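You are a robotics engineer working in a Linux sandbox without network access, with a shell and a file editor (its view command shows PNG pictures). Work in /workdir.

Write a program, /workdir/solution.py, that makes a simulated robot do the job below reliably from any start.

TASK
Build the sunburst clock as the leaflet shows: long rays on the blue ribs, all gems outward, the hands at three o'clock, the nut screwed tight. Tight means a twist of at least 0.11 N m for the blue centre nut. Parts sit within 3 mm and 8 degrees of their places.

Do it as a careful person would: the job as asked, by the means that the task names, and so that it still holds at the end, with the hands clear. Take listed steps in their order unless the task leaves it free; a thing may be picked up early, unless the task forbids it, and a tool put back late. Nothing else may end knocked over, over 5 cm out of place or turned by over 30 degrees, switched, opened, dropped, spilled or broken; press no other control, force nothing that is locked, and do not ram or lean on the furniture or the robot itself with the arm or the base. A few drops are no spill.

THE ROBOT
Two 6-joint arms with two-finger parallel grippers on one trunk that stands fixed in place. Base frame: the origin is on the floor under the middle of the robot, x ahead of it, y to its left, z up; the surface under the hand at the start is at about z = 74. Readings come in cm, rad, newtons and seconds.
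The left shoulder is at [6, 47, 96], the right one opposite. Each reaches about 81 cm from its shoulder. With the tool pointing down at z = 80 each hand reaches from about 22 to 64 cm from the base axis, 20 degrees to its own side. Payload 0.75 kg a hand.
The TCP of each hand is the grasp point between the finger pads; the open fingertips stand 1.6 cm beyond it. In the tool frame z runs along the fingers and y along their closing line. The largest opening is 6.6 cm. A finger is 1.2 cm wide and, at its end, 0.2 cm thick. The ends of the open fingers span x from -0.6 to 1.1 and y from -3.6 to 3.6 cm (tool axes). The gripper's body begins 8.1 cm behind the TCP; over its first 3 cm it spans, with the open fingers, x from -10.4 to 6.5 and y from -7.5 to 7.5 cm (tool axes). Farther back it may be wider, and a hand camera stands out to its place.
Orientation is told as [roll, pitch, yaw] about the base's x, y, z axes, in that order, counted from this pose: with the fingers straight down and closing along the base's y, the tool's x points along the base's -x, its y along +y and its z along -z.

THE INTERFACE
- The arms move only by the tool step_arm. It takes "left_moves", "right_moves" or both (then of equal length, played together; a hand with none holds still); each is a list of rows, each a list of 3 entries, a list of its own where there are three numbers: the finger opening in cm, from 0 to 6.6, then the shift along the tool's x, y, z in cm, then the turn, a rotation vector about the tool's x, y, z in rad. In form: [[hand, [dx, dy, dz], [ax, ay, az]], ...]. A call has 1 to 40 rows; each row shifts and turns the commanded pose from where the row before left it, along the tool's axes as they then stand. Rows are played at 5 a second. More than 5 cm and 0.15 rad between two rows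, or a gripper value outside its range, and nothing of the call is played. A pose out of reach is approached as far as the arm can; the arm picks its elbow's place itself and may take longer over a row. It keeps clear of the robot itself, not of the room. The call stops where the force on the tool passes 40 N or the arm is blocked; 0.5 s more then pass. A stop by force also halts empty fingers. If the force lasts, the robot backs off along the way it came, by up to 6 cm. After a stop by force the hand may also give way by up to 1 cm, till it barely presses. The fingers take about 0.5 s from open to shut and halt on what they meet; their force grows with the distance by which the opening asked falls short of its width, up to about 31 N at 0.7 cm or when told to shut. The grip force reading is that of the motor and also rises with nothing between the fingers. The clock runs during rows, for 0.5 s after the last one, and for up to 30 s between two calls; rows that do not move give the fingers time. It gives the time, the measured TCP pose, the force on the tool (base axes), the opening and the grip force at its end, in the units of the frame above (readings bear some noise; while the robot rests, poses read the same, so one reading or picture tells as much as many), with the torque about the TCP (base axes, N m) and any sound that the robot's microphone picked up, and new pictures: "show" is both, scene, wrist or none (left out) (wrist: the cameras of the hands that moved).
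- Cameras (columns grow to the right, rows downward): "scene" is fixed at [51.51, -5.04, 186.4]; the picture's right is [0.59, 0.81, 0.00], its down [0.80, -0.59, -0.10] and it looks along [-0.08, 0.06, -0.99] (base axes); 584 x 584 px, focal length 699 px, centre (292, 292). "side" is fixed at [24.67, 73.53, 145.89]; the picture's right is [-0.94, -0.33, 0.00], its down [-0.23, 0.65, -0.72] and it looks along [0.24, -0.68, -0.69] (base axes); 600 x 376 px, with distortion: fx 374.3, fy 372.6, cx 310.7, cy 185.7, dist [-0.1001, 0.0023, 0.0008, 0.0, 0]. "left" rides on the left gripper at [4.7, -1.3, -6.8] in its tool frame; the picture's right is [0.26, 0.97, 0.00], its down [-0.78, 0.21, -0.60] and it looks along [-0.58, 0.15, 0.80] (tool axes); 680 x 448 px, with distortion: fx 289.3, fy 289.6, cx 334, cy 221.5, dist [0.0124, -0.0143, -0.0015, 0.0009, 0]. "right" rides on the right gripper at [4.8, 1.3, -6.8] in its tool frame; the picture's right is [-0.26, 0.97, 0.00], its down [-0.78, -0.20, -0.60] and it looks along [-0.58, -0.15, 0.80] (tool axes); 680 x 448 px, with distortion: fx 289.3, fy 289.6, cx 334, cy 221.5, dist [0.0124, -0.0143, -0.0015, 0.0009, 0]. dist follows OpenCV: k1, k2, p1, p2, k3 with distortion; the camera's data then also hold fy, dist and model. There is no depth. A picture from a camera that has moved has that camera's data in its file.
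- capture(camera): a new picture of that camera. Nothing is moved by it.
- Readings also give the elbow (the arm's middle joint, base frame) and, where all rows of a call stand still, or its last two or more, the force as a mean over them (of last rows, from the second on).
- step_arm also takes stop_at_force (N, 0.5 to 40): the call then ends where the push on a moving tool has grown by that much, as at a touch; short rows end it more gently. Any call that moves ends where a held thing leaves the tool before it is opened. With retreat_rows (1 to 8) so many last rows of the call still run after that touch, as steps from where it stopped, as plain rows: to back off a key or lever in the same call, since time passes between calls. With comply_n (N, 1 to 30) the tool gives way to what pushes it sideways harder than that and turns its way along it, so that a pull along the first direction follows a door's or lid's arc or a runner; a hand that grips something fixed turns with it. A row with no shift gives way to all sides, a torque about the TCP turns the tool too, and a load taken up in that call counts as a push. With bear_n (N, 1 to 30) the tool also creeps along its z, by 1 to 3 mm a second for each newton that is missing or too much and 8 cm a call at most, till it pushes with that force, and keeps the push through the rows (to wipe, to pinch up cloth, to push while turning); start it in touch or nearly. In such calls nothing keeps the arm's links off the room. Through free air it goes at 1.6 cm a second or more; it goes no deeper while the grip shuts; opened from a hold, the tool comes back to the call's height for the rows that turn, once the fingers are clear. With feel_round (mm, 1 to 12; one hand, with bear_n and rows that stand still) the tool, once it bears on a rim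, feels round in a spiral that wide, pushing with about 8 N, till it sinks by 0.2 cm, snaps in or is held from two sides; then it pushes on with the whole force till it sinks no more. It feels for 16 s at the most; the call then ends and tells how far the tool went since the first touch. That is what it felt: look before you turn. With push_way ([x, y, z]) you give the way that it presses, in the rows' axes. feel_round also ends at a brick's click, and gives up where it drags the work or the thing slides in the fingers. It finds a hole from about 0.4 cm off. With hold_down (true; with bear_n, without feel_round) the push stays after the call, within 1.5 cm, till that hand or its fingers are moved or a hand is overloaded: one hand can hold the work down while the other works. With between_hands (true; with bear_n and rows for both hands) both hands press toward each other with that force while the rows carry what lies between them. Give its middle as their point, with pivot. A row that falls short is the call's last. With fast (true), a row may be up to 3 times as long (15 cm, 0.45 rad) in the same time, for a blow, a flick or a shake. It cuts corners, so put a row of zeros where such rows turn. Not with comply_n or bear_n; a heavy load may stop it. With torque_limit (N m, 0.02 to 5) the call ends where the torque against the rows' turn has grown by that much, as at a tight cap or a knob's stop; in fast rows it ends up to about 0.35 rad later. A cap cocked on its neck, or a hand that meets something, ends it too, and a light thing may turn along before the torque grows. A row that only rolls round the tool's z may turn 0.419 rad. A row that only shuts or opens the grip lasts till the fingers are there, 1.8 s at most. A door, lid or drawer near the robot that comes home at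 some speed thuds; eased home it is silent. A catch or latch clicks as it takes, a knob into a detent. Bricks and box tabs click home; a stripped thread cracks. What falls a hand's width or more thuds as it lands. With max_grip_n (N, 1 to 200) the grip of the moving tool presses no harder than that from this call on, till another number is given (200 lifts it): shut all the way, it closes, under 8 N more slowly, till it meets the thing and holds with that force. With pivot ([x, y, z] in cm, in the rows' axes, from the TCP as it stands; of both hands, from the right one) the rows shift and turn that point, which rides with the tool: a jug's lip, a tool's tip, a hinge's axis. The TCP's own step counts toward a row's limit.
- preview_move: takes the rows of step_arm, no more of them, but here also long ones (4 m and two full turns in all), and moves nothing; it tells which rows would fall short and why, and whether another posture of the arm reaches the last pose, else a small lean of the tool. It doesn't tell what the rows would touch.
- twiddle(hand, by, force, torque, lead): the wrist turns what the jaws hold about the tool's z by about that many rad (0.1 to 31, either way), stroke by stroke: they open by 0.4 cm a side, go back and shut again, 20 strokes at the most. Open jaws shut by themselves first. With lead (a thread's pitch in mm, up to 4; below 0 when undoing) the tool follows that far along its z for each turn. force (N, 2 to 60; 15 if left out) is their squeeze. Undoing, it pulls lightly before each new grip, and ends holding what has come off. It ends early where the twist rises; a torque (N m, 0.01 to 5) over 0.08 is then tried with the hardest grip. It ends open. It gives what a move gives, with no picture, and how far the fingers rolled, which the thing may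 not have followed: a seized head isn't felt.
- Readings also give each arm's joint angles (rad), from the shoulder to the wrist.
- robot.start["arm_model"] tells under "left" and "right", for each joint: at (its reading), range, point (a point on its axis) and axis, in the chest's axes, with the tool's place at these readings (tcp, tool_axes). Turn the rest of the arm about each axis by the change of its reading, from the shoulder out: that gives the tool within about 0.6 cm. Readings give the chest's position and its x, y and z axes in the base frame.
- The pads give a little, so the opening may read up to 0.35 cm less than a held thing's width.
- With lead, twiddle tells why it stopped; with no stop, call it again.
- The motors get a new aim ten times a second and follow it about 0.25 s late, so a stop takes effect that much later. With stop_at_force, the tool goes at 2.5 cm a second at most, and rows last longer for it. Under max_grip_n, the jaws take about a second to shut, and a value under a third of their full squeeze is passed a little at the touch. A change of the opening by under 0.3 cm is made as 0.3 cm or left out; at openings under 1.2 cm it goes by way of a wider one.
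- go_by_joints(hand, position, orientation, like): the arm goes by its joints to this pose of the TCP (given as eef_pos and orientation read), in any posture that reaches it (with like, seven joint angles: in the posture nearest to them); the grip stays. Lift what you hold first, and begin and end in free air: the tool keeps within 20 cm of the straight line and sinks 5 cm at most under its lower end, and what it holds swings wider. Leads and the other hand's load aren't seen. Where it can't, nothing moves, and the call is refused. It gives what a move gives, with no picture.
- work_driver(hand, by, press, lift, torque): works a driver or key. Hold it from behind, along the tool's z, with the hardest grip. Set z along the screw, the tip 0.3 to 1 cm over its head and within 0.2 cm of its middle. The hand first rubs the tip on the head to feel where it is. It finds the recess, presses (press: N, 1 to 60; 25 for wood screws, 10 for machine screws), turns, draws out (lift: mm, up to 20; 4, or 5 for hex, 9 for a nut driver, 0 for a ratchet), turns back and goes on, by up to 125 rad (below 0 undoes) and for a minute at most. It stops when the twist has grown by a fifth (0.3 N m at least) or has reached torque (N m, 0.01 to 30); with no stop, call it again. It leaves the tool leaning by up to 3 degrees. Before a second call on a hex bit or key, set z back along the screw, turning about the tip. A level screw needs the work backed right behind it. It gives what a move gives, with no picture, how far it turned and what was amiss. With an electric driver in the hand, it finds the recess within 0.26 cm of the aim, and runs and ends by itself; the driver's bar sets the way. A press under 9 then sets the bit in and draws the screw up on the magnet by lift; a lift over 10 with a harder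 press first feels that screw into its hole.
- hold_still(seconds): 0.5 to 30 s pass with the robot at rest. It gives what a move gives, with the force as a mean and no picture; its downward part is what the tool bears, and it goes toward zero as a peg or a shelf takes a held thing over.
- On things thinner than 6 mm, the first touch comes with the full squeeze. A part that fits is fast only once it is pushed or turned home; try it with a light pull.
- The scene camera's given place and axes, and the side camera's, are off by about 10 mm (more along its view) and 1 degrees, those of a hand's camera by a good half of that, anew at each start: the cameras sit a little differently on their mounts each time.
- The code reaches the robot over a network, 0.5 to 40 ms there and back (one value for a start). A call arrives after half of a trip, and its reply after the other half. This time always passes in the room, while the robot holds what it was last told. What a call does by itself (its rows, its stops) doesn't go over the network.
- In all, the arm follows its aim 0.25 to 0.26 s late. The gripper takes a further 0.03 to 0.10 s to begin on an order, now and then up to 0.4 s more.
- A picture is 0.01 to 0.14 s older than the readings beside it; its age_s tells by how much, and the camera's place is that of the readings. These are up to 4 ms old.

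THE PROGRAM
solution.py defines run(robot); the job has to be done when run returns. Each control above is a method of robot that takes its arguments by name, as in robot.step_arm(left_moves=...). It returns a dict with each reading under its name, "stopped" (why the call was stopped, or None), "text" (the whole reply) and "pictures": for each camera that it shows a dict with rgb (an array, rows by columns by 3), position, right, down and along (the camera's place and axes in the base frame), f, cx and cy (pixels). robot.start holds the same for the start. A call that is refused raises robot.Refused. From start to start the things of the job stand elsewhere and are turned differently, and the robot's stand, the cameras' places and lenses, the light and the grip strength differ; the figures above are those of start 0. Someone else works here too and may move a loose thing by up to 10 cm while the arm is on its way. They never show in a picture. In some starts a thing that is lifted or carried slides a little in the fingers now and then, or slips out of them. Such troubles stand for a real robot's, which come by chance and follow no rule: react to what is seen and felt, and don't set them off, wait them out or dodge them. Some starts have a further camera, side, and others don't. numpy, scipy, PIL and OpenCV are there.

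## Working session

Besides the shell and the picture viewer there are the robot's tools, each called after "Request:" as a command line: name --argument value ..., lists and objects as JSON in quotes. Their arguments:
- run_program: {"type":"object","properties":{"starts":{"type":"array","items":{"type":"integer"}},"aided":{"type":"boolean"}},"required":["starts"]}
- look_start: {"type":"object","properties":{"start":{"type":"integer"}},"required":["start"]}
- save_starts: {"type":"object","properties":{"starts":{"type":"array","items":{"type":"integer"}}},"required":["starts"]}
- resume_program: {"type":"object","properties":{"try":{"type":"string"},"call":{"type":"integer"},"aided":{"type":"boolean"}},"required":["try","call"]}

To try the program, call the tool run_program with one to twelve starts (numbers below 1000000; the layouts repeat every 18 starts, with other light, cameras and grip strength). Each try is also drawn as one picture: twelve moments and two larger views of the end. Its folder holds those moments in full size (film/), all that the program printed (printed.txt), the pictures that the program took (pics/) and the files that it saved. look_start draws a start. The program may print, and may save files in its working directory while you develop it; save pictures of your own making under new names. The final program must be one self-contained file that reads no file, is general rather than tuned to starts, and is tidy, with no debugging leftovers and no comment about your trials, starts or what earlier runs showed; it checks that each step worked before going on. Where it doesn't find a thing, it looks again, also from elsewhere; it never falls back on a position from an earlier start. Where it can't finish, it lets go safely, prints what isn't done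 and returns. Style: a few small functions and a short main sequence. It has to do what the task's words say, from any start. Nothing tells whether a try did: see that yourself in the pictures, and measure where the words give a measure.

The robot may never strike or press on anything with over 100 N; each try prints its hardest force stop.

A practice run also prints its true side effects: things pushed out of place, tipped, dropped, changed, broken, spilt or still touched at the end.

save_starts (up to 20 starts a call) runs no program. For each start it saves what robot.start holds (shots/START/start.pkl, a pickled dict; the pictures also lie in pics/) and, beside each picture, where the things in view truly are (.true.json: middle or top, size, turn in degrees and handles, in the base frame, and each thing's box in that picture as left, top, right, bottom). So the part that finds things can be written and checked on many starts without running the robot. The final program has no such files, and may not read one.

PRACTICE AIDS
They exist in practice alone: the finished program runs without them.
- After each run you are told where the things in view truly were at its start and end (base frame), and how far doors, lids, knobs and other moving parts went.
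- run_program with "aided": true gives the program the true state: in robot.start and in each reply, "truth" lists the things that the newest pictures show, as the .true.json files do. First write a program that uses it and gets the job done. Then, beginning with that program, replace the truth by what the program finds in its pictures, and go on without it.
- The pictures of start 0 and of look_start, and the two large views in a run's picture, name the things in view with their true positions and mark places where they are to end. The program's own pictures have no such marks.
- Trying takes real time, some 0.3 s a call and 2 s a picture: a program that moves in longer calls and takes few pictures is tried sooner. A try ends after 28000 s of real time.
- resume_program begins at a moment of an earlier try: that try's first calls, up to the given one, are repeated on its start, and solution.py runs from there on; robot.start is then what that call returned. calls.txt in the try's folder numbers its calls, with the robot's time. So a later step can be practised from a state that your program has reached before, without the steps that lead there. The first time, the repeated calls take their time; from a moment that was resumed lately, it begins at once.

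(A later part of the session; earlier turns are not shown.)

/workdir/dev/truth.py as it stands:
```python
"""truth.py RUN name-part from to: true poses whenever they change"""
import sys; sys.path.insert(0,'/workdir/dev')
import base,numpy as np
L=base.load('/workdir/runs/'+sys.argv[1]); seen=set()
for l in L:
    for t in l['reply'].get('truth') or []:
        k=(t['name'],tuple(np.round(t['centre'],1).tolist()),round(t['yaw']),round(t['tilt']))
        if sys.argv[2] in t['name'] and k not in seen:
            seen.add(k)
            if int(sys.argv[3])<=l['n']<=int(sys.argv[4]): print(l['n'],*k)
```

```bash
cat /tmp/simall.txt; grep -h MISHAP /tmp/sim*/trace.txt | cut -d' ' -f3- | sort | uniq -c
```

```text
5 Stopped because a step fails again and again. Not done: fit the nut, tighten the nut cpu 81 sim 1489.9000000001547 calls 840 seated 15 picks 69 screwed 40.03832316109482 mishaps 17
4 Stopped because a step fails again and again. Not done: fit the nut, tighten the nut cpu 84 sim 1556.1000000001711 calls 816 seated 15 picks 50 screwed 38.963449663950456 mishaps 17
13 Stopped because a step fails again and again. Not done: fit the nut, tighten the nut cpu 85 sim 1371.5000000001376 calls 742 seated 15 picks 34 screwed 37.68917519821427 mishaps 17
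7 Stopped because a step fails again and again. Not done: fit the nut, tighten the nut cpu 96 sim 1505.4000000001636 calls 828 seated 15 picks 35 screwed 32.82472002182359 mishaps 17
15 Stopped because a step fails again and again. Not done: fit the nut, tighten the nut cpu 87 sim 1504.3000000001634 calls 770 seated 15 picks 35 screwed 32.97917313444874 mishaps 17
8 Stopped because a step fails again and again. Not done: fit the nut, tighten the nut cpu 83 sim 1247.7000000001196 calls 658 seated 15 picks 26 screwed 23.5380979122997 mishaps 17
11 cpu 69 sim 1076.6000000000743 calls 639 seated 15 picks 55 screwed 40.55270314485321 mishaps 0
16 Stopped because a step fails again and again. Not done: fit the nut, tighten the nut cpu 105 sim 1591.4000000001765 calls 859 seated 15 picks 66 screwed 37.64609376264014 mishaps 17
2 Stopped because a step fails again and again. Not done: fit the nut, tighten the nut cpu 104 sim 1546.9000000001697 calls 816 seated 15 picks 49 screwed 40.04092231347946 mishaps 17
6 Stopped because a step fails again and again. Not done: fit the nut, tighten the nut cpu 93 sim 1430.3000000001484 calls 764 seated 15 picks 37 screwed 39.52886117086158 mishaps 17
9 cpu 75 sim 1164.7000000000926 calls 664 seated 15 picks 49 screwed 40.54932091375235 mishaps 0
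10 Stopped because a step fails again and again. Not done: fit the nut, tighten the nut cpu 85 sim 1291.0000000001269 calls 677 seated 15 picks 28 screwed 23.55357992738261 mishaps 17
17 cpu 63 sim 958.700000000055 calls 594 seated 15 picks 47 screwed 40.557659724503026 mishaps 0
0 Stopped because a step fails again and again. Not done: fit the nut, tighten the nut cpu 84 sim 1350.7000000001326 calls 745 seated 15 picks 38 screwed 40.02509146295791 mishaps 17
1 Stopped because a step fails again and again. Not done: fit the nut, tighten the nut cpu 105 sim 1361.2000000001387 calls 709 seated 15 picks 31 screwed 28.12847101663242 mishaps 17
3 cpu 85 sim 1098.900000000077 calls 679 seated 15 picks 71 screwed 40.80304166642073 mishaps 0
12 cpu 78 sim 1013.500000000063 calls 622 seated 15 picks 51 screwed 40.54052661076232 mishaps 0
14 Stopped because a step fails again and again. Not done: fit the nut, tighten the nut cpu 126 sim 1653.8000000001884 calls 860 seated 15 picks 54 screwed 39.75447489219327 mishaps 17
    208 MISHAP the nut cannot be taken from where it seemed to be
     13 MISHAP the nut has come off the post
```

```bash
cd /workdir; n=$(grep -n "come off" /tmp/sim8/trace.txt | head -1 | cut -d: -f1); sed -n "$((n-60)),$((n+32))p" /tmp/sim8/trace.txt | grep -v " turn j6" | cut -c1-220
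```

```text
[399 674s]    screw False 19 torque 0.00 nut [ 0.07 -0.2  -0.28] w 2.25 tilt 0
[400 675s]    grip 3.55 3.55 [43.64  3.48 83.44]
[403 684s]       fit follow_clock clock 1 sup 0.90/0.90 sc 2156 at [43.59  3.68 77.13] moved [ 0.    0.   -0.04  0.08  0.05 -0.  ]
[403 684s]       fit turn_nut nut 1 sup 1.00/1.00 sc 136 at [43.6   3.66 82.02] moved [  0.01  -0.02   0.1    0.07  -0.17 -15.6 ]
[404 686s]       glide left [43.57  3.75 84.42] err mm [-0.16 -0.01 -2.69] deg [0.03 0.1  0.05] lag [0.96 0.12 3.74] F [0, 0, 0]
[405 686s]       glide left [43.57  3.75 83.72] err mm [-0.66  0.57 -0.32] deg [ 0.18  0.24 -0.08] lag [0.29 0.69 3.42] F [0, 0, 0]
[406 688s]    grip 0 2.25 [43.5   3.81 83.69]
[424 707s]    screw False 19 torque 0.00 nut [-0.16 -0.16 -0.54] w 2.25 tilt 0
[425 708s]    grip 3.55 3.55 [43.42  3.52 83.18]
[428 718s]       fit follow_clock clock 1 sup 0.89/0.89 sc 2068 at [43.59  3.67 77.14] moved [ 0.   -0.   -0.03  0.16  0.05 -0.02]
[428 718s]       fit turn_nut nut 1 sup 1.00/1.00 sc 142 at [43.6   3.66 81.95] moved [  0.01  -0.02   0.03   0.05   0.09 -14.12]
[429 719s]       glide left [43.57  3.75 84.42] err mm [ 1.45 -0.68  2.21] deg [-0.1  -0.1   0.01] lag [0.79 0.3  3.91] F [0, 0, 0]
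[430 720s]       glide left [43.57  3.75 83.72] err mm [-0.48  0.05 -0.31] deg [ 0.11  0.08 -0.09] lag [0.31 0.34 3.6 ] F [0, 0, 0]
[431 721s]    grip 0 2.25 [43.52  3.76 83.69]
[449 741s]    screw False 19 torque 0.00 nut [-0.12 -0.05 -0.8 ] w 2.25 tilt 0
[450 742s]    grip 3.55 3.55 [43.48  3.62 82.92]
[453 751s]       fit follow_clock clock 1 sup 0.85/0.85 sc 1979 at [43.59  3.68 77.14] moved [-0.    0.   -0.03  0.02 -0.04  0.03]
[453 751s]       fit turn_nut nut 1 sup 0.00/0.00 sc -24 at [43.61  3.7  82.03] moved [ 0.02  0.02  0.11 -0.09 -0.26 -2.23]
[453 751s] MISHAP the nut has come off the post
[454 752s]    grip 4.55 4.55 [43.6   3.77 86.47]
[457 759s] parts 15 built nut(30.6,3.9,5)
[457 759s] NEXT nut
[457 759s] route nut [30.59  3.93 78.67] left grip [-0.06  0.06  1.8 ] tilt 0 to [0. 0.] None
[460 768s]       fit measure nut 1 sup 0.13/0.13 sc -2 at [31.83  3.41 75.06] moved [ 0.04  0.08 -0.01 -0.11  0.01  0.56]
[460 768s]       fit measure nut 1 sup 0.31/0.31 sc 17 at [31.76  3.14 78.65] moved [-0.02 -0.18 -0.05  4.77 -3.88 -0.48]
[460 768s]       fit measure nut~ 1 sup 0.27/0.27 sc 3 at [31.54  4.02 76.28] moved [ 0.06 -0.16  0.01 -0.05  0.09 -4.7 ]
[460 768s]       fit measure nut~ 1 sup 0.31/0.31 sc 21 at [31.48  4.06 79.42] moved [ 0.11 -0.11 -0.08  3.05  1.83 -6.35]
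[460 768s]       fit measure nut~ 1 sup 0.39/0.39 sc -3 at [31.67  3.42 76.24] moved [ 0.54  0.19 -0.03  0.09 -0.01 -6.01]
[460 768s]       fit measure nut~ 1 sup 0.37/0.37 sc 18 at [31.48  4.17 79.41] moved [-0.22  0.13 -0.09  1.22  1.47 -1.46]
[460 768s]    NOT LOCATED nut [30.59  3.93 78.67  0.    0.    5.  ] tilt 0
[462 773s]       fit measure nut 1 sup 0.00/0.00 sc -12 at [30.73  5.31 75.05] moved [ 0.03  0.19 -0.02  0.03  0.05 -1.  ]
[462 773s]       fit measure nut 1 sup 0.28/0.28 sc 9 at [30.64  5.4  78.44] moved [-0.02  0.32 -0.26  1.24  0.41  0.83]
[462 773s]       fit measure nut~ 1 sup 0.00/0.00 sc -12 at [30.65  4.94 76.24] moved [ 0.03  0.13 -0.03 -0.1  -0.07 -1.09]
[462 773s]       fit measure nut~ 1 sup 0.38/0.38 sc 10 at [30.71  5.32 79.14] moved [ 0.4   0.01 -0.36  0.36 16.43  0.61]
[462 773s]       fit measure nut~ 1 sup 0.00/0.00 sc -11 at [30.77  4.92 76.27] moved [ 0.01 -0.02  0.    0.09  0.06  0.04]
[462 773s]       fit measure nut~ 1 sup 0.31/0.31 sc 10 at [30.73  5.13 79.21] moved [-0.21 -0.03 -0.29 -0.68  3.53  0.86]
[462 773s]    NOT LOCATED nut [30.59  3.93 78.67  0.    0.    5.  ] tilt 0
[462 773s] MISHAP the nut cannot be taken from where it seemed to be
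[463 774s]    grip 6.6 6.6 [29.94 11.7  91.22]
[466 780s] parts 15 built nut(57.8,3.9,25)
[466 780s] NEXT nut
[466 780s] route nut [57.84  3.93 78.33] left grip [-0.44  0.44  1.82] tilt 26 to [0. 0.] None
[468 788s]       fit measure nut 1 sup 0.30/0.30 sc 14 at [56.35  3.56 75.05] moved [ 0.02  0.25 -0.02  0.03 -0.    1.96]
[468 788s]       fit measure nut 1 sup 0.35/0.35 sc 15 at [56.3   3.45 74.96] moved [-0.07  0.17 -0.14 -3.    3.46  2.34]
[468 788s]       fit measure nut~ 1 sup 0.17/0.17 sc 11 at [56.34  3.67 76.26] moved [ 0.33  0.13 -0.01 -0.07 -0.04  1.89]
[468 788s]       fit measure nut~ 1 sup 0.28/0.28 sc 17 at [56.3   3.45 76.26] moved [ 0.11  0.15 -0.04 -1.39 16.3   2.98]
[468 788s]       fit measure nut~ 1 sup 0.24/0.24 sc 10 at [56.29  3.64 76.26] moved [-0.3  -0.17 -0.01  0.05 -0.04 -2.46]
[468 788s]       fit measure nut~ 1 sup 0.29/0.29 sc 13 at [56.3   3.61 76.03] moved [-0.27 -0.16 -0.27  0.29 -3.05  0.43]
[468 788s]    NOT LOCATED nut [57.84  3.93 78.33  0.    0.   25.  ] tilt 0
[470 794s]       fit measure nut 1 sup 0.20/0.20 sc 12 at [57.1   2.86 75.05] moved [-0.07  0.18 -0.02  0.02  0.11  1.44]
[470 794s]       fit measure nut 1 sup 0.28/0.28 sc 13 at [57.13  2.77 74.85] moved [-0.08  0.08 -0.25  0.82  1.87  0.89]
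```

Request:
run_program --starts '[59,58,80,85,65,70]' --aided true

```text
start 59: the program ran to its end; ended at 1627 s after 802 calls; force stops 0; side effects: none; picture: runs/030_start59/film.png
truly, at the start (base frame, cm): long ray middle [56.9, 42.9, 75.6], turned -152.0 degrees; short ray middle [40.7, -39.3, 75.8], turned -122.0 degrees; short ray middle [40.4, -32.7, 75.8], turned 102.0 degrees; long ray middle [58.8, 28.5, 75.8], turned -91.0 degrees; short ray middle [39.5, -26.5, 75.8], turned -89.0 degrees; short ray middle [39.1, -19.1, 75.8], turned -178.0 degrees; long ray middle [58.8, 23.5, 75.8], turned -90.0 degrees; short ray middle [39.6, 37.8, 75.8], turned -48.0 degrees; short ray middle [39.5, 28.5, 75.8], turned -91.0 degrees; long ray middle [58.8, 18.5, 75.8], turned -89.0 degrees; short ray middle [32.7, 22.4, 75.8], turned 133.0 degrees; short ray middle [41.5, 12.3, 75.8], turned -104.0 degrees; clock dial middle [53.9, -24.9, 75.7], turned 152.0 degrees; hour hand middle [61.6, -42.9, 75.4], turned -72.0 degrees; minute hand middle [49.2, -38.5, 75.4], turned -90.0 degrees; blue centre nut middle [48.4, 23.2, 76.1], turned -135.0 degrees
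truly, at the end (base frame, cm): long ray middle [48.6, 7.8, 77.9], turned 1.0 degrees; short ray middle [42.1, -5.4, 77.9], turned 121.0 degrees; short ray middle [45.1, -8.2, 77.9], turned 151.0 degrees; long ray middle [39.7, -1.5, 77.9], turned 91.0 degrees; short ray middle [52.6, 5.6, 77.9], turned -28.0 degrees; short ray middle [52.9, -8.0, 77.9], turned -149.0 degrees; long ray middle [57.9, -1.1, 77.9], turned -89.0 degrees; short ray middle [44.8, 5.4, 77.9], turned 31.0 degrees; short ray middle [55.6, 2.8, 77.9], turned -59.0 degrees; long ray middle [49.3, -14.7, 75.6], turned -31.0 degrees; short ray middle [55.7, -5.1, 77.9], turned -119.0 degrees; short ray middle [42.0, 2.5, 77.9], turned 61.0 degrees; clock dial middle [48.8, -1.3, 79.0], turned -89.0 degrees; hour hand middle [48.7, -2.5, 80.2], turned 176.0 degrees; minute hand middle [51.0, -1.4, 81.1], turned -94.0 degrees; blue centre nut middle [48.8, -1.3, 82.6], turned 27.0 degrees
cpu 95 sim 1626.9 calls 803

start 58: the program ran to its end; ended at 1684 s after 830 calls; force stops 0; side effects: none; picture: runs/030_start58/film.png
truly, at the start (base frame, cm): long ray middle [61.9, 29.1, 75.8], turned 91.0 degrees; short ray middle [43.4, -48.5, 75.8], turned -80.0 degrees; short ray middle [49.1, -42.9, 75.8], turned 103.0 degrees; long ray middle [63.8, 18.5, 75.8], turned -91.0 degrees; short ray middle [36.9, -37.7, 75.6], turned -69.0 degrees; short ray middle [39.5, -29.8, 75.8], turned 100.0 degrees; long ray middle [63.8, 13.5, 75.8], turned -90.0 degrees; short ray middle [37.1, 27.6, 75.7], turned 62.0 degrees; short ray middle [44.5, 18.5, 75.8], turned -91.0 degrees; long ray middle [58.4, 3.5, 75.8], turned -83.0 degrees; short ray middle [37.9, 10.9,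 75.8], turned -15.0 degrees; short ray middle [39.6, 1.9, 75.8], turned 93.0 degrees; clock dial middle [61.0, -37.0, 75.7], turned -84.0 degrees; hour hand middle [63.3, -50.5, 75.4], turned 86.0 degrees; minute hand middle [54.2, -48.5, 75.4], turned -90.0 degrees; blue centre nut middle [53.9, 18.6, 76.1], turned 91.0 degrees
truly, at the end (base frame, cm): long ray middle [62.8, -11.3, 77.9], turned -90.0 degrees; short ray middle [57.6, -18.2, 77.9], turned -150.0 degrees; short ray middle [46.9, -15.3, 77.9], turned 120.0 degrees; long ray middle [53.7, -20.5, 77.9], turned -180.0 degrees; short ray middle [49.8, -18.2, 77.9], turned 150.0 degrees; short ray middle [60.5, -15.3, 77.9], turned -120.0 degrees; long ray middle [44.6, -11.4, 77.9], turned 90.0 degrees; short ray middle [60.5, -7.4, 77.9], turned -60.0 degrees; short ray middle [49.7, -4.6, 77.9], turned 30.0 degrees; long ray middle [53.6, -2.3, 77.9], turned 1.0 degrees; short ray middle [57.6, -4.6, 77.9], turned -30.0 degrees; short ray middle [46.9, -7.5, 77.9], turned 60.0 degrees; clock dial middle [53.7, -11.4, 79.0], turned -90.0 degrees; hour hand middle [53.6, -12.6, 80.2], turned 176.0 degrees; minute hand middle [55.9, -11.6, 81.1], turned -95.0 degrees; blue centre nut middle [53.7, -11.4, 82.6], turned -36.0 degrees
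cpu 100 sim 1684.2 calls 831

start 80: the program ran to its end; ended at 1078 s after 582 calls; force stops 0; side effects: none; picture: runs/030_start80/film.png
truly, at the start (base frame, cm): long ray middle [49.6, 39.0, 75.8], turned -69.0 degrees; short ray middle [31.1, -32.5, 75.8], turned -43.0 degrees; short ray middle [34.6, -26.4, 75.8], turned -88.0 degrees; long ray middle [53.8, 33.5, 75.8], turned -91.0 degrees; short ray middle [37.1, -20.8, 75.8], turned -68.0 degrees; short ray middle [36.2, -14.8, 75.8], turned -122.0 degrees; long ray middle [53.8, 28.5, 75.8], turned -90.0 degrees; short ray middle [38.4, 43.6, 75.8], turned -87.0 degrees; short ray middle [34.0, 33.9, 75.8], turned 78.0 degrees; long ray middle [54.0, 21.7, 75.8], turned -53.0 degrees; short ray middle [34.5, 28.5, 75.8], turned -92.0 degrees; short ray middle [39.4, 18.6, 75.8], turned 91.0 degrees; clock dial middle [51.0, -22.0, 75.7], turned -84.0 degrees; hour hand middle [54.7, -41.2, 75.0], turned 141.0 degrees; minute hand middle [44.2, -33.5, 75.4], turned -90.0 degrees; blue centre nut middle [45.6, 32.3, 76.1], turned 8.0 degrees
truly, at the end (base frame, cm): long ray middle [43.5, 12.5, 77.9], turned 1.0 degrees; short ray middle [36.8, -0.5, 77.9], turned 121.0 degrees; short ray middle [50.4, -0.4, 77.9], turned -119.0 degrees; long ray middle [43.6, -5.6, 77.9], turned -180.0 degrees; short ray middle [39.7, -3.4, 77.9], turned 151.0 degrees; short ray middle [47.6, -3.3, 77.9], turned -149.0 degrees; long ray middle [52.7, 3.5, 77.9], turned -90.0 degrees; short ray middle [47.4, 10.3, 77.9], turned -29.0 degrees; short ray middle [39.6, 10.2, 77.9], turned 31.0 degrees; long ray middle [34.5, 3.4, 77.9], turned 91.0 degrees; short ray middle [36.7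, 7.3, 77.9], turned 61.0 degrees; short ray middle [50.3, 7.4, 77.9], turned -59.0 degrees; clock dial middle [43.6, 3.4, 79.0], turned -90.0 degrees; hour hand middle [43.5, 2.2, 80.2], turned 176.0 degrees; minute hand middle [45.7, 3.3, 81.1], turned -94.0 degrees; blue centre nut middle [43.6, 3.4, 82.6], turned -100.0 degrees
cpu 70 sim 1078.0 calls 583

start 85: the program ran to its end; ended at 1316 s after 585 calls; force stops 0; side effects: none; picture: runs/030_start85/film.png
truly, at the start (base frame, cm): long ray middle [55.8, 35.1, 75.8], turned -51.0 degrees; short ray middle [26.7, -40.4, 74.8], turned 180.0 degrees; short ray middle [34.7, -35.6, 75.8], turned 123.0 degrees; long ray middle [53.8, 23.5, 75.8], turned -91.0 degrees; short ray middle [28.4, -28.8, 75.8], turned -177.0 degrees; short ray middle [34.5, -26.5, 75.8], turned -92.0 degrees; long ray middle [53.8, 18.5, 75.8], turned -90.0 degrees; short ray middle [33.9, 31.4, 75.8], turned -25.0 degrees; short ray middle [34.5, 23.5, 75.8], turned -91.0 degrees; long ray middle [58.0, 10.3, 75.8], turned 13.0 degrees; short ray middle [34.5, 18.5, 75.8], turned -92.0 degrees; short ray middle [40.1, 8.9, 75.8], turned -28.0 degrees; clock dial middle [50.7, -29.7, 75.7], turned 104.0 degrees; hour hand middle [48.6, -48.3, 75.4], turned -61.0 degrees; minute hand middle [44.2, -43.5, 75.4], turned -90.0 degrees; blue centre nut middle [42.4, 20.8, 76.1], turned 44.0 degrees
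truly, at the end (base frame, cm): long ray middle [52.6, -6.4, 77.9], turned -90.0 degrees; short ray middle [24.0, -40.1, 74.8], turned -180.0 degrees; short ray middle [47.5, -13.2, 77.9], turned -149.0 degrees; long ray middle [43.6, -15.6, 77.9], turned 180.0 degrees; short ray middle [50.4, -10.3, 77.9], turned -120.0 degrees; short ray middle [36.8, -10.4, 77.9], turned 121.0 degrees; long ray middle [43.5, 2.7, 77.9], turned 0.0 degrees; short ray middle [39.6, 0.3, 77.9], turned 30.0 degrees; short ray middle [36.7, -2.5, 77.9], turned 60.0 degrees; long ray middle [34.5, -6.5, 77.9], turned 91.0 degrees; short ray middle [50.3, -2.5, 77.9], turned -60.0 degrees; short ray middle [47.5, 0.4, 77.9], turned -30.0 degrees; clock dial middle [50.7, -29.7, 75.7], turned 104.0 degrees; hour hand middle [48.6, -48.3, 75.4], turned -61.0 degrees; minute hand middle [44.1, -43.5, 75.4], turned -90.0 degrees; blue centre nut middle [42.4, 20.8, 76.1], turned 44.0 degrees
Stopped because a step fails again and again. Not done: fit the short ray, fit the dial, fit the hour hand, fit the minute hand, fit the nut, tighten the nut
cpu 169 sim 1316.3 calls 586

start 65: the program ran to its end; ended at 1267 s after 690 calls; force stops 0; side effects: none; picture: runs/030_start65/film.png
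truly, at the start (base frame, cm): long ray middle [50.2, 43.5, 75.8], turned -161.0 degrees; short ray middle [32.8, -34.2, 75.8], turned 59.0 degrees; short ray middle [39.3, -26.1, 75.8], turned 85.0 degrees; long ray middle [49.4, 33.4, 75.8], turned 104.0 degrees; short ray middle [39.5, -21.5, 75.8], turned -89.0 degrees; short ray middle [39.2, -10.7, 75.8], turned 67.0 degrees; long ray middle [58.8, 28.5, 75.8], turned -90.0 degrees; short ray middle [33.2, 37.2, 75.8], turned 95.0 degrees; short ray middle [39.5, 33.5, 75.8], turned -91.0 degrees; long ray middle [58.8, 23.5, 75.8], turned -89.0 degrees; short ray middle [39.5, 28.5, 75.8], turned -92.0 degrees; short ray middle [44.2, 18.7, 75.8], turned -140.0 degrees; clock dial middle [55.4, -22.9, 75.7], turned 6.0 degrees; hour hand middle [61.6, -33.3, 75.4], turned -111.0 degrees; minute hand middle [49.2, -33.5, 75.4], turned -90.0 degrees; blue centre nut middle [45.9, 26.4, 76.1], turned 75.0 degrees
truly, at the end (base frame, cm): long ray middle [39.4, 3.3, 77.9], turned 90.0 degrees; short ray middle [55.4, -0.3, 77.9], turned -118.0 degrees; short ray middle [41.8, -0.6, 77.9], turned 121.0 degrees; long ray middle [48.7, -5.6, 77.9], turned -179.0 degrees; short ray middle [52.6, -3.3, 77.9], turned -149.0 degrees; short ray middle [44.7, -3.4, 77.9], turned 151.0 degrees; long ray middle [48.4, 12.6, 77.9], turned 1.0 degrees; short ray middle [55.3, 7.5, 77.9], turned -59.0 degrees; short ray middle [44.5, 10.2, 77.9], turned 31.0 degrees; long ray middle [57.6, 3.6, 77.9], turned -89.0 degrees; short ray middle [52.3, 10.3, 77.9], turned -29.0 degrees; short ray middle [41.7, 7.3, 77.9], turned 61.0 degrees; clock dial middle [48.5, 3.5, 79.0], turned -89.0 degrees; hour hand middle [48.4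, 2.2, 80.2], turned 175.0 degrees; minute hand middle [50.7, 3.3, 81.1], turned -95.0 degrees; blue centre nut middle [48.5, 3.5, 82.6], turned 6.0 degrees
cpu 82 sim 1267.0 calls 691

start 70: the program ran to its end; ended at 1364 s after 722 calls; force stops 0; side effects: none; picture: runs/030_start70/film.png
truly, at the start (base frame, cm): long ray middle [52.1, 36.1, 75.8], turned 111.0 degrees; short ray middle [38.2, -39.1, 75.8], turned -7.0 degrees; short ray middle [35.0, -27.9, 75.8], turned -53.0 degrees; long ray middle [58.8, 28.5, 75.8], turned -91.0 degrees; short ray middle [43.5, -25.5, 75.8], turned -106.0 degrees; short ray middle [39.7, -17.3, 75.8], turned -97.0 degrees; long ray middle [58.8, 23.5, 75.8], turned -90.0 degrees; short ray middle [36.6, 40.8, 75.8], turned -8.0 degrees; short ray middle [39.5, 28.5, 75.8], turned -91.0 degrees; long ray middle [58.8, 18.6, 75.8], turned -89.0 degrees; short ray middle [35.2, 23.8, 75.8], turned 115.0 degrees; short ray middle [31.9, 18.8, 75.7], turned -77.0 degrees; clock dial middle [56.0, -27.0, 75.7], turned -84.0 degrees; hour hand middle [58.0, -45.1, 75.4], turned -161.0 degrees; minute hand middle [49.2, -38.5, 75.4], turned -90.0 degrees; blue centre nut middle [45.8, 26.1, 76.1], turned -89.0 degrees
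truly, at the end (base frame, cm): long ray middle [39.2, -1.6, 77.9], turned 90.0 degrees; short ray middle [44.4, -8.4, 77.9], turned 150.0 degrees; short ray middle [41.6, -5.5, 77.9], turned 120.0 degrees; long ray middle [48.3, 7.5, 77.9], turned 1.0 degrees; short ray middle [55.1, 2.3, 77.9], turned -60.0 degrees; short ray middle [52.3, -8.4, 77.9], turned -150.0 degrees; long ray middle [57.5, -1.6, 77.9], turned -90.0 degrees; short ray middle [55.2, -5.5, 77.9], turned -120.0 degrees; short ray middle [44.4, 5.2, 77.9], turned 30.0 degrees; long ray middle [48.4, -10.7, 77.9], turned 180.0 degrees; short ray middle [41.5, 2.3, 77.9], turned 60.0 degrees; short ray middle [52.3, 5.2, 77.9], turned -30.0 degrees; clock dial middle [48.4, -1.6, 79.0], turned -90.0 degrees; hour hand middle [48.3, -2.8, 80.2], turned 177.0 degrees; minute hand middle [50.5, -1.8, 81.1], turned -96.0 degrees; blue centre nut middle [48.4, -1.6, 82.6], turned 105.0 degrees
cpu 85 sim 1364.2 calls 723
```

```bash
cd /workdir; grep -n "NEXT\|BUILT\|REJECT\|MISHAP\|PUT DOWN\|lower\|DRAG\|TIGHT\|!!" runs/030_start59/trace.txt | cut -c1-150 | head -120; python3 dev/truth.py 030_start59 "long ray" 30 803 | tail -50
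```

```text
35:[32 67s] NEXT long ray
85:[48 118s]    lower 0.17 span 56.9
88:[51 121s] BUILT long ray 1 1.5
89:[51 121s] NEXT long ray
136:[64 150s]    lower 0.03 span 59.0
139:[67 154s] BUILT long ray 2 1.5
140:[67 154s] NEXT long ray
183:[80 183s] PUT DOWN long ray [35.83 -8.33 75.6 ]
184:[80 183s] NEXT long ray
233:[96 222s]    lower 0.17 span 56.9
236:[99 226s] BUILT long ray 3 1.5
237:[99 226s] NEXT long ray
280:[112 257s] PUT DOWN long ray [35.55  5.46 75.6 ]
281:[112 257s] NEXT long ray
330:[129 304s]    lower 1.18 span 59.0
343:[140 331s]    lower 0.39 span 58.9
352:[147 345s]    lower 0.25 span 58.0
355:[150 349s] BUILT long ray 4 1.5
356:[150 349s] NEXT short ray
389:[167 390s]    lower 0.04 span 56.2
392:[170 394s] BUILT short ray 5 1.5
393:[170 394s] NEXT short ray
424:[184 424s]    lower 0.18 span 56.2
427:[187 427s] BUILT short ray 6 1.5
428:[187 427s] NEXT short ray
458:[200 452s]    lower 0.09 span 59.0
461:[203 456s] BUILT short ray 7 1.5
462:[203 456s] NEXT short ray
494:[219 496s]    lower 0.04 span 59.4
497:[222 500s] BUILT short ray 8 1.5
498:[222 500s] NEXT short ray
528:[236 534s]    lower 0.21 span 56.1
531:[239 537s] BUILT short ray 9 1.5
532:[239 537s] NEXT short ray
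562:[252 563s]    lower 0.21 span 55.5
565:[255 567s] BUILT short ray 10 1.5
566:[255 567s] NEXT short ray
592:[267 597s] PUT DOWN short ray [38.8  11.71 75.6 ]
593:[267 597s] NEXT short ray
626:[285 647s]    lower 0.48 span 58.9
634:[291 658s]    lower 0.08 span 58.4
637:[294 662s] BUILT short ray 11 1.5
638:[294 662s] NEXT short ray
670:[311 708s]    lower 0.15 span 58.9
673:[314 711s] BUILT short ray 12 1.5
689:[320 724s] NEXT dial
698:[325 742s] MISHAP the dial cannot be taken from where it seemed to be
716:[335 769s] NEXT dial
741:[355 824s]    lower 0.05 span 57.9
744:[358 828s] BUILT dial 13 1.5
745:[358 828s] NEXT hour hand
767:[374 863s]    lower 0.05 span 58.3
770:[378 867s] BUILT hour hand 14 1.5
771:[378 867s] NEXT minute hand
792:[394 909s]    lower 0.07 span 58.0
795:[398 914s] BUILT minute hand 15 1.5
796:[398 914s] NEXT nut
815:[412 947s] PUT DOWN nut [35.61 11.46 75.02]
816:[412 947s] NEXT nut
835:[428 996s] PUT DOWN nut [53.58 13.71 75.02]
836:[428 996s] NEXT nut
855:[440 1026s] PUT DOWN nut [37.14  9.48 75.02]
856:[440 1026s] NEXT nut
878:[453 1064s]    lower 0.09 span 58.5
888:[462 1075s] BUILT nut 16 1.5
1225:[773 1553s] DRAG 7.6
1239:[786 1584s] DRAG 6.4
1253:[799 1616s] DRAG 5.3
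1254:[799 1616s] TIGHT True
503 long ray (57.6, -1.4, 77.9) -90 0
504 long ray (48.3, -14.5, 76.9) 99 78
516 long ray (57.7, -1.3, 77.9) -90 0
539 long ray (48.7, 7.7, 77.9) -1 0
541 long ray (48.4, -14.5, 76.9) 99 78
551 long ray (57.8, -1.3, 77.9) -90 0
551 long ray (48.4, -14.5, 76.9) 99 77
563 long ray (39.6, -1.3, 77.9) 90 0
570 long ray (57.8, -1.4, 77.9) -90 0
570 long ray (48.5, -14.6, 76.9) 99 77
576 long ray (48.8, 7.7, 77.9) -1 0
576 long ray (39.6, -1.4, 78.0) 90 0
576 long ray (57.8, -1.4, 77.8) -90 0
576 long ray (48.6, -14.6, 76.9) 100 76
577 long ray (48.6, -14.6, 76.9) 100 77
578 long ray (48.6, -14.6, 76.9) 99 77
581 long ray (48.7, 7.8, 77.9) -1 0
587 long ray (48.8, 7.8, 77.9) -1 0
599 long ray (39.7, -1.3, 77.9) 90 0
623 long ray (57.9, -1.3, 77.9) -90 0
623 long ray (48.7, -14.6, 76.9) 99 76
624 long ray (48.7, -14.6, 76.8) 99 77
636 long ray (48.7, -14.7, 76.8) 99 77
659 long ray (48.8, -14.7, 76.8) 99 77
660 long ray (48.9, 7.8, 77.9) -1 0
660 long ray (39.7, -1.2, 77.9) 90 0
660 long ray (57.9, -1.4, 77.9) -90 0
660 long ray (48.8, -14.7, 76.8) 99 76
671 long ray (48.9, -14.7, 76.8) 99 76
696 long ray (39.8, -1.2, 77.9) 90 0
696 long ray (58.0, -1.3, 77.9) -90 0
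696 long ray (49.0, -14.8, 76.8) 99 76
720 long ray (48.9, 7.9, 77.9) -1 0
726 long ray (49.1, -14.8, 76.8) 105 73
731 long ray (48.9, 7.9, 77.9) 0 0
731 long ray (58.0, -1.2, 77.9) -90 0
731 long ray (49.3, -14.7, 75.6) -33 90
732 long ray (49.3, -14.7, 75.6) -32 90
733 long ray (49.3, -14.7, 75.6) -31 90
736 long ray (49.3, -14.7, 75.6) -30 90
743 long ray (57.9, -1.2, 77.9) -90 0
755 long ray (49.3, -14.7, 75.6) -34 90
758 long ray (49.0, 7.8, 77.9) -1 0
758 long ray (39.7, -1.1, 77.9) 89 0
758 long ray (57.9, -1.5, 77.9) -91 0
779 long ray (48.6, 7.8, 77.9) 1 0
779 long ray (39.7, -1.5, 77.9) 91 0
779 long ray (57.9, -1.1, 77.9) -89 0
791 long ray (48.7, 7.8, 77.9) 1 0
791 long ray (39.7, -1.4, 77.9) 91 0
```

```bash
cd /workdir; sed -n '324,356p;672,745p' runs/030_start59/trace.txt | cut -c1-200; python3 dev/truth.py 030_start59 "long ray" 125 420 | awk '$5+0<-7' | head -70
```

```text
[124 290s]       glide right [54.5  -1.49 80.54] err mm [-0.36  1.03  0.72] deg [ 0.39 -0.49  0.16] lag [ 1.95  3.35 11.73] F [-3.6, -1.8, 5.1]
[125 291s]       glide right [54.5  -1.49 79.94] err mm [-1.95  1.75  0.09] deg [-0.13  0.13  0.09] lag [ 0.11  5.17 11.78] F [-10.7, -10.6, 7.2]
[126 294s]       stage goal 0.40 err mm [ 5.56 -3.9 ] h 1.19 F [-7.7, -7.2, 13.6]
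[127 297s]       stage goal 0.39 err mm [ 5.42 -3.29] h 1.18 F [-7.2, -6.7, 13.6]
[128 301s]       stage goal 0.38 err mm [ 6.91 -2.7 ] h 1.17 F [2.5, 4.1, 12.6]
[129 304s]       stage goal 0.37 err mm [ 6.83 -1.42] h 1.18 F [-10.3, -10.8, 14.1]
[129 304s]    lower 1.18 span 59.0
[131 306s]       fit look_at_held held 1 sup 0.72/0.72 sc 326 at [55.64 -1.2  80.61] moved [ 0.17  0.03  0.31  0.17 -6.71 -0.31]
[131 306s]       fit look_at_held held 1 sup 0.88/0.88 sc 347 at [55.68 -1.14 80.33] moved [ 0.08 -0.    0.59  0.01 -4.51 -0.16]
[131 306s]       fit follow_clock clock 1 sup 0.83/0.83 sc 287 at [48.83 -1.46 77.09] moved [ 0.01  0.02 -0.03  0.09  0.07  0.05]
[132 308s]       glide right [54.05 -1.35 80.63] err mm [-0.62  2.55  3.24] deg [ 0.2  -0.12  0.4 ] lag [-0.88  4.6   7.59] F [1.9, 2.2, 3.6]
[133 309s]       glide right [54.05 -1.35 80.03] err mm [ 1.75 -2.48 -0.48] deg [-0.14  0.11  0.01] lag [0.92 2.16 7.1 ] F [1.3, 1.8, 2.0]
[134 312s]       stage goal 0.40 err mm [ 8.2  -2.09] h 0.99 F [11.7, 13.0, 1.1]
[135 316s]       stage goal 0.19 err mm [ 9.45 -2.31] h 1.36 F [-2.1, -5.4, 1.2]
[136 318s]       stage goal 0.56 err mm [2.12 1.38] h 0.39 F [-11.1, -13.2, 5.0]
[137 322s]       stage goal -0.40 err mm [2.11 0.19] h 0.36 F [-14.1, -14.9, 12.3]
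[138 325s]       stage goal -0.40 err mm [ 2.3  -0.02] h 0.36 F [-0.6, 4.3, 6.6]
[139 328s]       stage goal -0.40 err mm [2.28 0.19] h 0.36 F [3.5, 7.4, 4.9]
[140 331s]       stage goal -0.40 err mm [2.47 0.39] h 0.39 F [-9.1, -10.8, 1.6]
[140 331s]    lower 0.39 span 58.9
[142 333s]       fit look_at_held held 1 sup 0.91/0.91 sc 329 at [55.27 -1.04 80.83] moved [  0.04   0.     0.54   0.31 -10.4   -0.4 ]
[142 333s]       fit look_at_held held 1 sup 0.92/0.92 sc 380 at [55.29 -1.03 80.76] moved [  0.01  -0.01   0.61   0.05 -10.1   -0.45]
[142 333s]       fit follow_clock clock 1 sup 0.70/0.70 sc 262 at [48.7  -1.51 77.1 ] moved [-0.13 -0.06 -0.02 -0.06  0.07 -0.27]
[143 335s]       glide right [53.81 -1.45 80.8 ] err mm [ 0.6  -1.33 -5.38] deg [-0.3   0.42  0.23] lag [-0.33  1.63  1.6 ] F [10.3, 14.0, -3.4]
[144 336s]       glide right [53.81 -1.45 80.2 ] err mm [ 0.08 -1.24 -0.8 ] deg [-0.2  -0.08  0.01] lag [-0.26  0.39  0.81] F [4.3, 5.3, -3.3]
[145 339s]       stage goal 0.40 err mm [ 5.63 -1.05] h 0.79 F [8.4, 11.2, -2.7]
[146 342s]       stage goal -0.01 err mm [ 2.35 -0.64] h 0.31 F [3.7, 6.2, 2.4]
[147 345s]       stage goal -0.40 err mm [ 2.66 -0.85] h 0.25 F [-10.2, -12.5, 5.8]
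[147 345s]    lower 0.25 span 58.0
[148 347s]    grip 2.3 2.28 [53.96 -1.37 79.26]
[150 349s]       fit fit_next long ray 1 sup 0.87/0.87 sc 372 at [57.96 -1.33 77.65] moved [ 0.16  0.11 -0.05 -0.91  3.92  0.2 ]
[150 349s] BUILT long ray 4 1.5
[150 349s] NEXT short ray
[314 711s]       fit fit_next short ray 1 sup 0.98/0.98 sc 261 at [55.67 -5.26 77.67] moved [ 0.06 -0.14 -0.03 -0.25 -1.5   0.26]
[314 711s] BUILT short ray 12 1.5
[320 724s]       fit measure_built clock 1 sup 0.96/0.96 sc 1495 at [48.9  -1.4  77.12] moved [ 0.02 -0.19  0.    0.12 -0.21  0.36]
[320 724s]       fit measure_built clock 1 sup 0.96/0.96 sc 1570 at [48.9  -1.43 77.08] moved [ 0.03 -0.22 -0.04 -0.28  0.    0.29]
[320 724s]       fit measure_built clock 1 sup 0.96/0.96 sc 1898 at [48.87 -1.38 77.09] moved [-0.   -0.17 -0.03  0.01 -0.08  0.26]
[320 724s]       fit measure_built held 3 sup 0.97/1.00 sc 530 at [48.81  7.92 77.67] moved [ 0.03  0.03 -0.03  2.1   0.04 -0.08]
[320 724s]       fit measure_built held 3 sup 1.00/1.00 sc 505 at [39.74 -1.26 77.67] moved [ 0.04  0.01 -0.03 -1.08 -0.09  0.27]
[320 724s]       fit measure_built held 3 sup 0.83/0.92 sc 269 at [ 48.87 -10.38  77.75] moved [ 0.07 -0.04  0.05 -0.92  0.01 -0.51]
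[320 724s]       fit measure_built held 3 sup 0.90/0.91 sc 299 at [58.06 -1.15 77.74] moved [ 0.09  0.02  0.04  1.84  1.31 -0.71]
[320 724s]       fit measure_built held 3 sup 0.97/1.00 sc 478 at [42.11 -5.12 77.68] moved [-0.04 -0.03 -0.02 -0.89  0.02  0.51]
[320 724s]       fit measure_built held 3 sup 0.82/0.75 sc 341 at [44.99 -7.99 77.74] moved [-0.04 -0.    0.04  0.82  0.09  0.4 ]
[320 724s]       fit measure_built held 3 sup 1.00/1.00 sc 340 at [52.8  -7.97 77.69] moved [-0.03 -0.01 -0.01  0.19  0.01 -0.18]
[320 724s]       fit measure_built held 3 sup 0.99/0.97 sc 461 at [52.76  5.61 77.69] moved [-0.01  0.01 -0.01  0.61 -0.3   0.2 ]
[320 724s]       fit measure_built held 3 sup 0.96/0.97 sc 425 at [44.96  5.54 77.66] moved [-0.05 -0.02 -0.04  0.08 -0.37 -0.35]
[320 724s]       fit measure_built held 3 sup 0.99/1.00 sc 443 at [42.09  2.68 77.71] moved [-0.03 -0.    0.01  0.64 -0.01  0.15]
[320 724s]       fit measure_built held 3 sup 1.00/0.75 sc 250 at [55.64  2.77 77.73] moved [ 0.    0.03  0.03  1.22  0.5  -0.56]
[320 724s]       fit measure_built held 3 sup 0.98/1.00 sc 437 at [55.69 -5.11 77.7 ] moved [ 0.01  0.    0.    0.86  0.35 -0.34]
[320 724s] NEXT dial
[320 724s] route dial [ 54.52 -24.85  75.02] right grip [-0.5  -0.29  2.3 ] tilt 12 to [0. 0.] None
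[323 740s]       fit measure dial 1 sup 0.99/0.99 sc 371 at [ 54.16 -24.81  75.05] moved [ 0.05 -0.15  0.03  0.02  0.3   2.28]
[323 740s]       fit measure dial 1 sup 0.98/0.98 sc 373 at [ 54.16 -24.81  75.05] moved [ 0.05 -0.15  0.05  0.08  0.65  2.26]
[323 740s]    located dial [  54.16  -24.81   75.05    0.33    0.16 -117.72] tilt 0
[323 740s] route dial [ 54.16 -24.81  75.05] right grip [-0.5  -0.29  2.3 ] tilt 12 to [0. 0.] None
[325 742s]       fit measure dial 2 sup 0.61/0.06 sc 368 at [ 54.14 -24.81  75.08] moved [ 0.01 -0.02  0.06  0.29  0.29  0.46]
[325 742s]       fit measure dial 2 sup 0.59/0.03 sc 372 at [ 54.14 -24.81  75.07] moved [ 0.01 -0.02  0.02  0.63  0.85  0.47]
[325 742s]    NOT LOCATED dial [  54.16  -24.81   75.05    0.33    0.16 -117.72] tilt 0
[325 742s] MISHAP the dial cannot be taken from where it seemed to be
[326 743s]    grip 5.47 5.47 [ 54.42 -23.94  79.57]
[329 751s] parts 12 built nut(48.4,23.3,15) minute hand(47.6,-38.2,0) dial(47.9,-20.0,-120) hour hand(60.9,-43.0,15)
[335 769s]       fit measure_built clock 1 sup 0.96/0.96 sc 1484 at [48.86 -1.38 77.11] moved [-0.02 -0.17 -0.01  0.05 -0.15  0.33]
[335 769s]       fit measure_built clock 1 sup 0.96/0.96 sc 1614 at [48.92 -1.4  77.03] moved [ 0.04 -0.19 -0.09 -0.12 -0.18  0.31]
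[335 769s]       fit measure_built clock 1 sup 0.95/0.95 sc 1896 at [48.88 -1.4  77.07] moved [ 0.   -0.19 -0.05  0.11 -0.23  0.26]
[335 769s]       fit measure_built held 3 sup 0.98/1.00 sc 539 at [48.82  7.91 77.67] moved [ 0.02  0.02 -0.03  1.42  0.29 -0.19]
[335 769s]       fit measure_built held 3 sup 1.00/1.00 sc 526 at [39.74 -1.24 77.7 ] moved [ 0.04 -0.01  0.   -2.19  0.13  0.42]
[335 769s]       fit measure_built held 3 sup 0.81/0.92 sc 279 at [ 48.89 -10.41  77.71] moved [ 0.1  -0.03  0.01 -0.94 -0.66 -0.45]
[335 769s]       fit measure_built held 3 sup 0.90/0.89 sc 313 at [58.08 -1.16 77.72] moved [ 0.11  0.01  0.03  1.53  1.28 -0.8 ]
[335 769s]       fit measure_built held 3 sup 0.92/1.00 sc 473 at [42.11 -5.13 77.68] moved [-0.03 -0.02 -0.02 -0.39 -0.26  0.3 ]
[335 769s]       fit measure_built held 3 sup 0.81/0.73 sc 349 at [45.   -8.   77.75] moved [-0.03  0.    0.05  0.9  -0.28  0.34]
[335 769s]       fit measure_built held 3 sup 1.00/1.00 sc 360 at [52.82 -7.98 77.68] moved [-0.01 -0.01 -0.02  0.14  0.02 -0.3 ]
[335 769s]       fit measure_built held 3 sup 0.98/0.97 sc 458 at [52.77  5.62 77.66] moved [ 0.01  0.01 -0.04  0.81 -0.36  0.21]
[335 769s]       fit measure_built held 3 sup 0.97/0.97 sc 427 at [44.97  5.54 77.68] moved [-0.05 -0.02 -0.02  0.03 -0.29 -0.16]
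[335 769s]       fit measure_built held 3 sup 0.99/1.00 sc 461 at [42.08  2.68 77.71] moved [-0.02 -0.    0.01  0.26 -0.46 -0.2 ]
[335 769s]       fit measure_built held 3 sup 0.99/0.70 sc 252 at [55.66  2.75 77.66] moved [ 0.01  0.01 -0.04  0.91  0.98 -0.49]
[335 769s]       fit measure_built held 3 sup 1.00/1.00 sc 427 at [55.71 -5.11 77.69] moved [ 0.02  0.01 -0.01  1.29  0.13 -0.39]
[335 769s] NEXT dial
[335 769s] route dial [ 47.88 -19.97  75.02] right grip [-0.5  -0.29  2.3 ] tilt 12 to [0. 0.] None
[338 785s]       fit measure dial 1 sup 0.96/0.96 sc 350 at [ 47.53 -19.9   75.06] moved [ 0.01 -0.16  0.04  0.09  0.25  3.2 ]
[338 785s]       fit measure dial 1 sup 0.95/0.95 sc 354 at [ 47.53 -19.9   75.07] moved [ 0.01 -0.16  0.07  0.06  0.43  3.04]
[338 785s]    located dial [  47.53  -19.9    75.06    0.31    0.05 -116.8 ] tilt 0
[338 785s] route dial [ 47.53 -19.9   75.06] right grip [-0.5  -0.29  2.3 ] tilt 12 to [0. 0.] None
[340 787s]       fit measure dial 2 sup 0.92/0.88 sc 594 at [ 47.55 -19.93  75.01] moved [ 0.02  0.04 -0.    0.11  0.42 -0.51]
[340 787s]       fit measure dial 2 sup 0.90/0.87 sc 593 at [ 47.55 -19.93  75.02] moved [ 0.02  0.03 -0.04  0.11  0.46 -0.43]
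[340 787s]    located dial [  47.55  -19.93   75.01    0.49    0.15 -117.3 ] tilt 0
[341 789s]       glide right [ 47.52 -19.36  78.02] err mm [0.27 1.13 0.54] deg [ 0.06  0.21 -0.04] lag [3.95 6.78 6.3 ] F [1.4, 1.4, 3.0]
[342 790s]       glide right [ 47.52 -19.36  77.32] err mm [-1.35 -0.27 -0.65] deg [0.06 0.21 0.  ] lag [2.57 6.52 5.66] F [0.9, 1.7, 3.3]
[343 791s]    grip 0 3.04 [ 47.41 -19.44  77.16]
[345 797s]       fit look_at_held held 1 sup 0.78/0.78 sc 214 at [49.   -0.85 85.45] moved [ 0.04 -0.01  0.06 -0.15 -0.79 -0.24]
[345 797s]       fit look_at_held held 1 sup 0.80/0.80 sc 214 at [49.   -0.85 85.45] moved [ 0.04 -0.01  0.06 -0.16 -0.74 -0.31]
[345 797s]       fit follow_clock clock 1 sup 0.81/0.81 sc 382 at [48.8  -1.38 77.07] moved [-0.07 -0.18 -0.05  0.1   0.01  0.5 ]
[346 799s]       glide right [48.33 -1.68 85.71] err mm [ 1.72 -0.04  0.99] deg [ 0.03  0.07 -0.11] lag [1.83 2.61 2.87] F [12.0, 15.0, -2.2]
[347 800s]       glide right [48.33 -1.68 85.11] err mm [-0.09  0.26  1.59] deg [ 0.09 -0.03 -0.01] lag [1.73 2.88 4.46] F [11.4, 12.8, -1.0]
[348 802s]       stage goal 3.80 err mm [6.28 0.2 ] h 3.69 F [-10.0, -11.5, -1.1]
[349 806s]       stage goal 2.89 err mm [ 5.85 -0.79] h 2.88 F [2.0, 1.1, -3.7]
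[350 809s]       stage goal 2.08 err mm [ 2.82 -0.04] h 1.95 F [-2.1, -1.7, -4.1]
[351 812s]       stage goal 1.15 err mm [ 4.11 -0.83] h 1.50 F [5.9, 7.2, -0.6]
[352 815s]       stage goal 0.70 err mm [ 4.44 -0.74] h 1.42 F [-9.9, -11.6, 7.9]
[353 818s]       stage goal 0.62 err mm [ 5.37 -0.68] h 1.44 F [6.7, 9.1, -0.4]
[354 821s]       stage goal 0.64 err mm [1.74 0.52] h 0.83 F [3.2, 4.0, -2.6]
[355 824s]       stage goal 0.03 err mm [0.25 0.41] h 0.02 F [-5.3, -6.8, 2.0]
[355 824s]    lower 0.05 span 57.9
[356 826s]    grip 4.1 4.15 [48.38 -1.71 80.53]
[358 828s]       fit fit_next dial 1 sup 0.70/0.70 sc 218 at [48.81 -1.36 78.4 ] moved [ 0.    0.02  0.08 -0.34 -0.26 -0.01]
[358 828s] BUILT dial 13 1.5
[358 828s] NEXT hour hand
136 long ray (48.5, -10.5, 77.9) 180 0
141 long ray (48.4, -10.6, 77.9) 179 0
145 long ray (48.5, -10.6, 77.9) 180 0
146 long ray (48.6, -10.5, 77.9) 180 0
219 long ray (48.5, -10.5, 77.9) 179 0
290 long ray (48.4, -10.5, 77.9) 179 0
311 long ray (48.6, -10.6, 77.9) 180 0
344 long ray (47.9, -14.3, 77.0) 99 79
372 long ray (47.9, -14.3, 77.0) 99 78
374 long ray (48.0, -14.3, 77.0) 99 78
```

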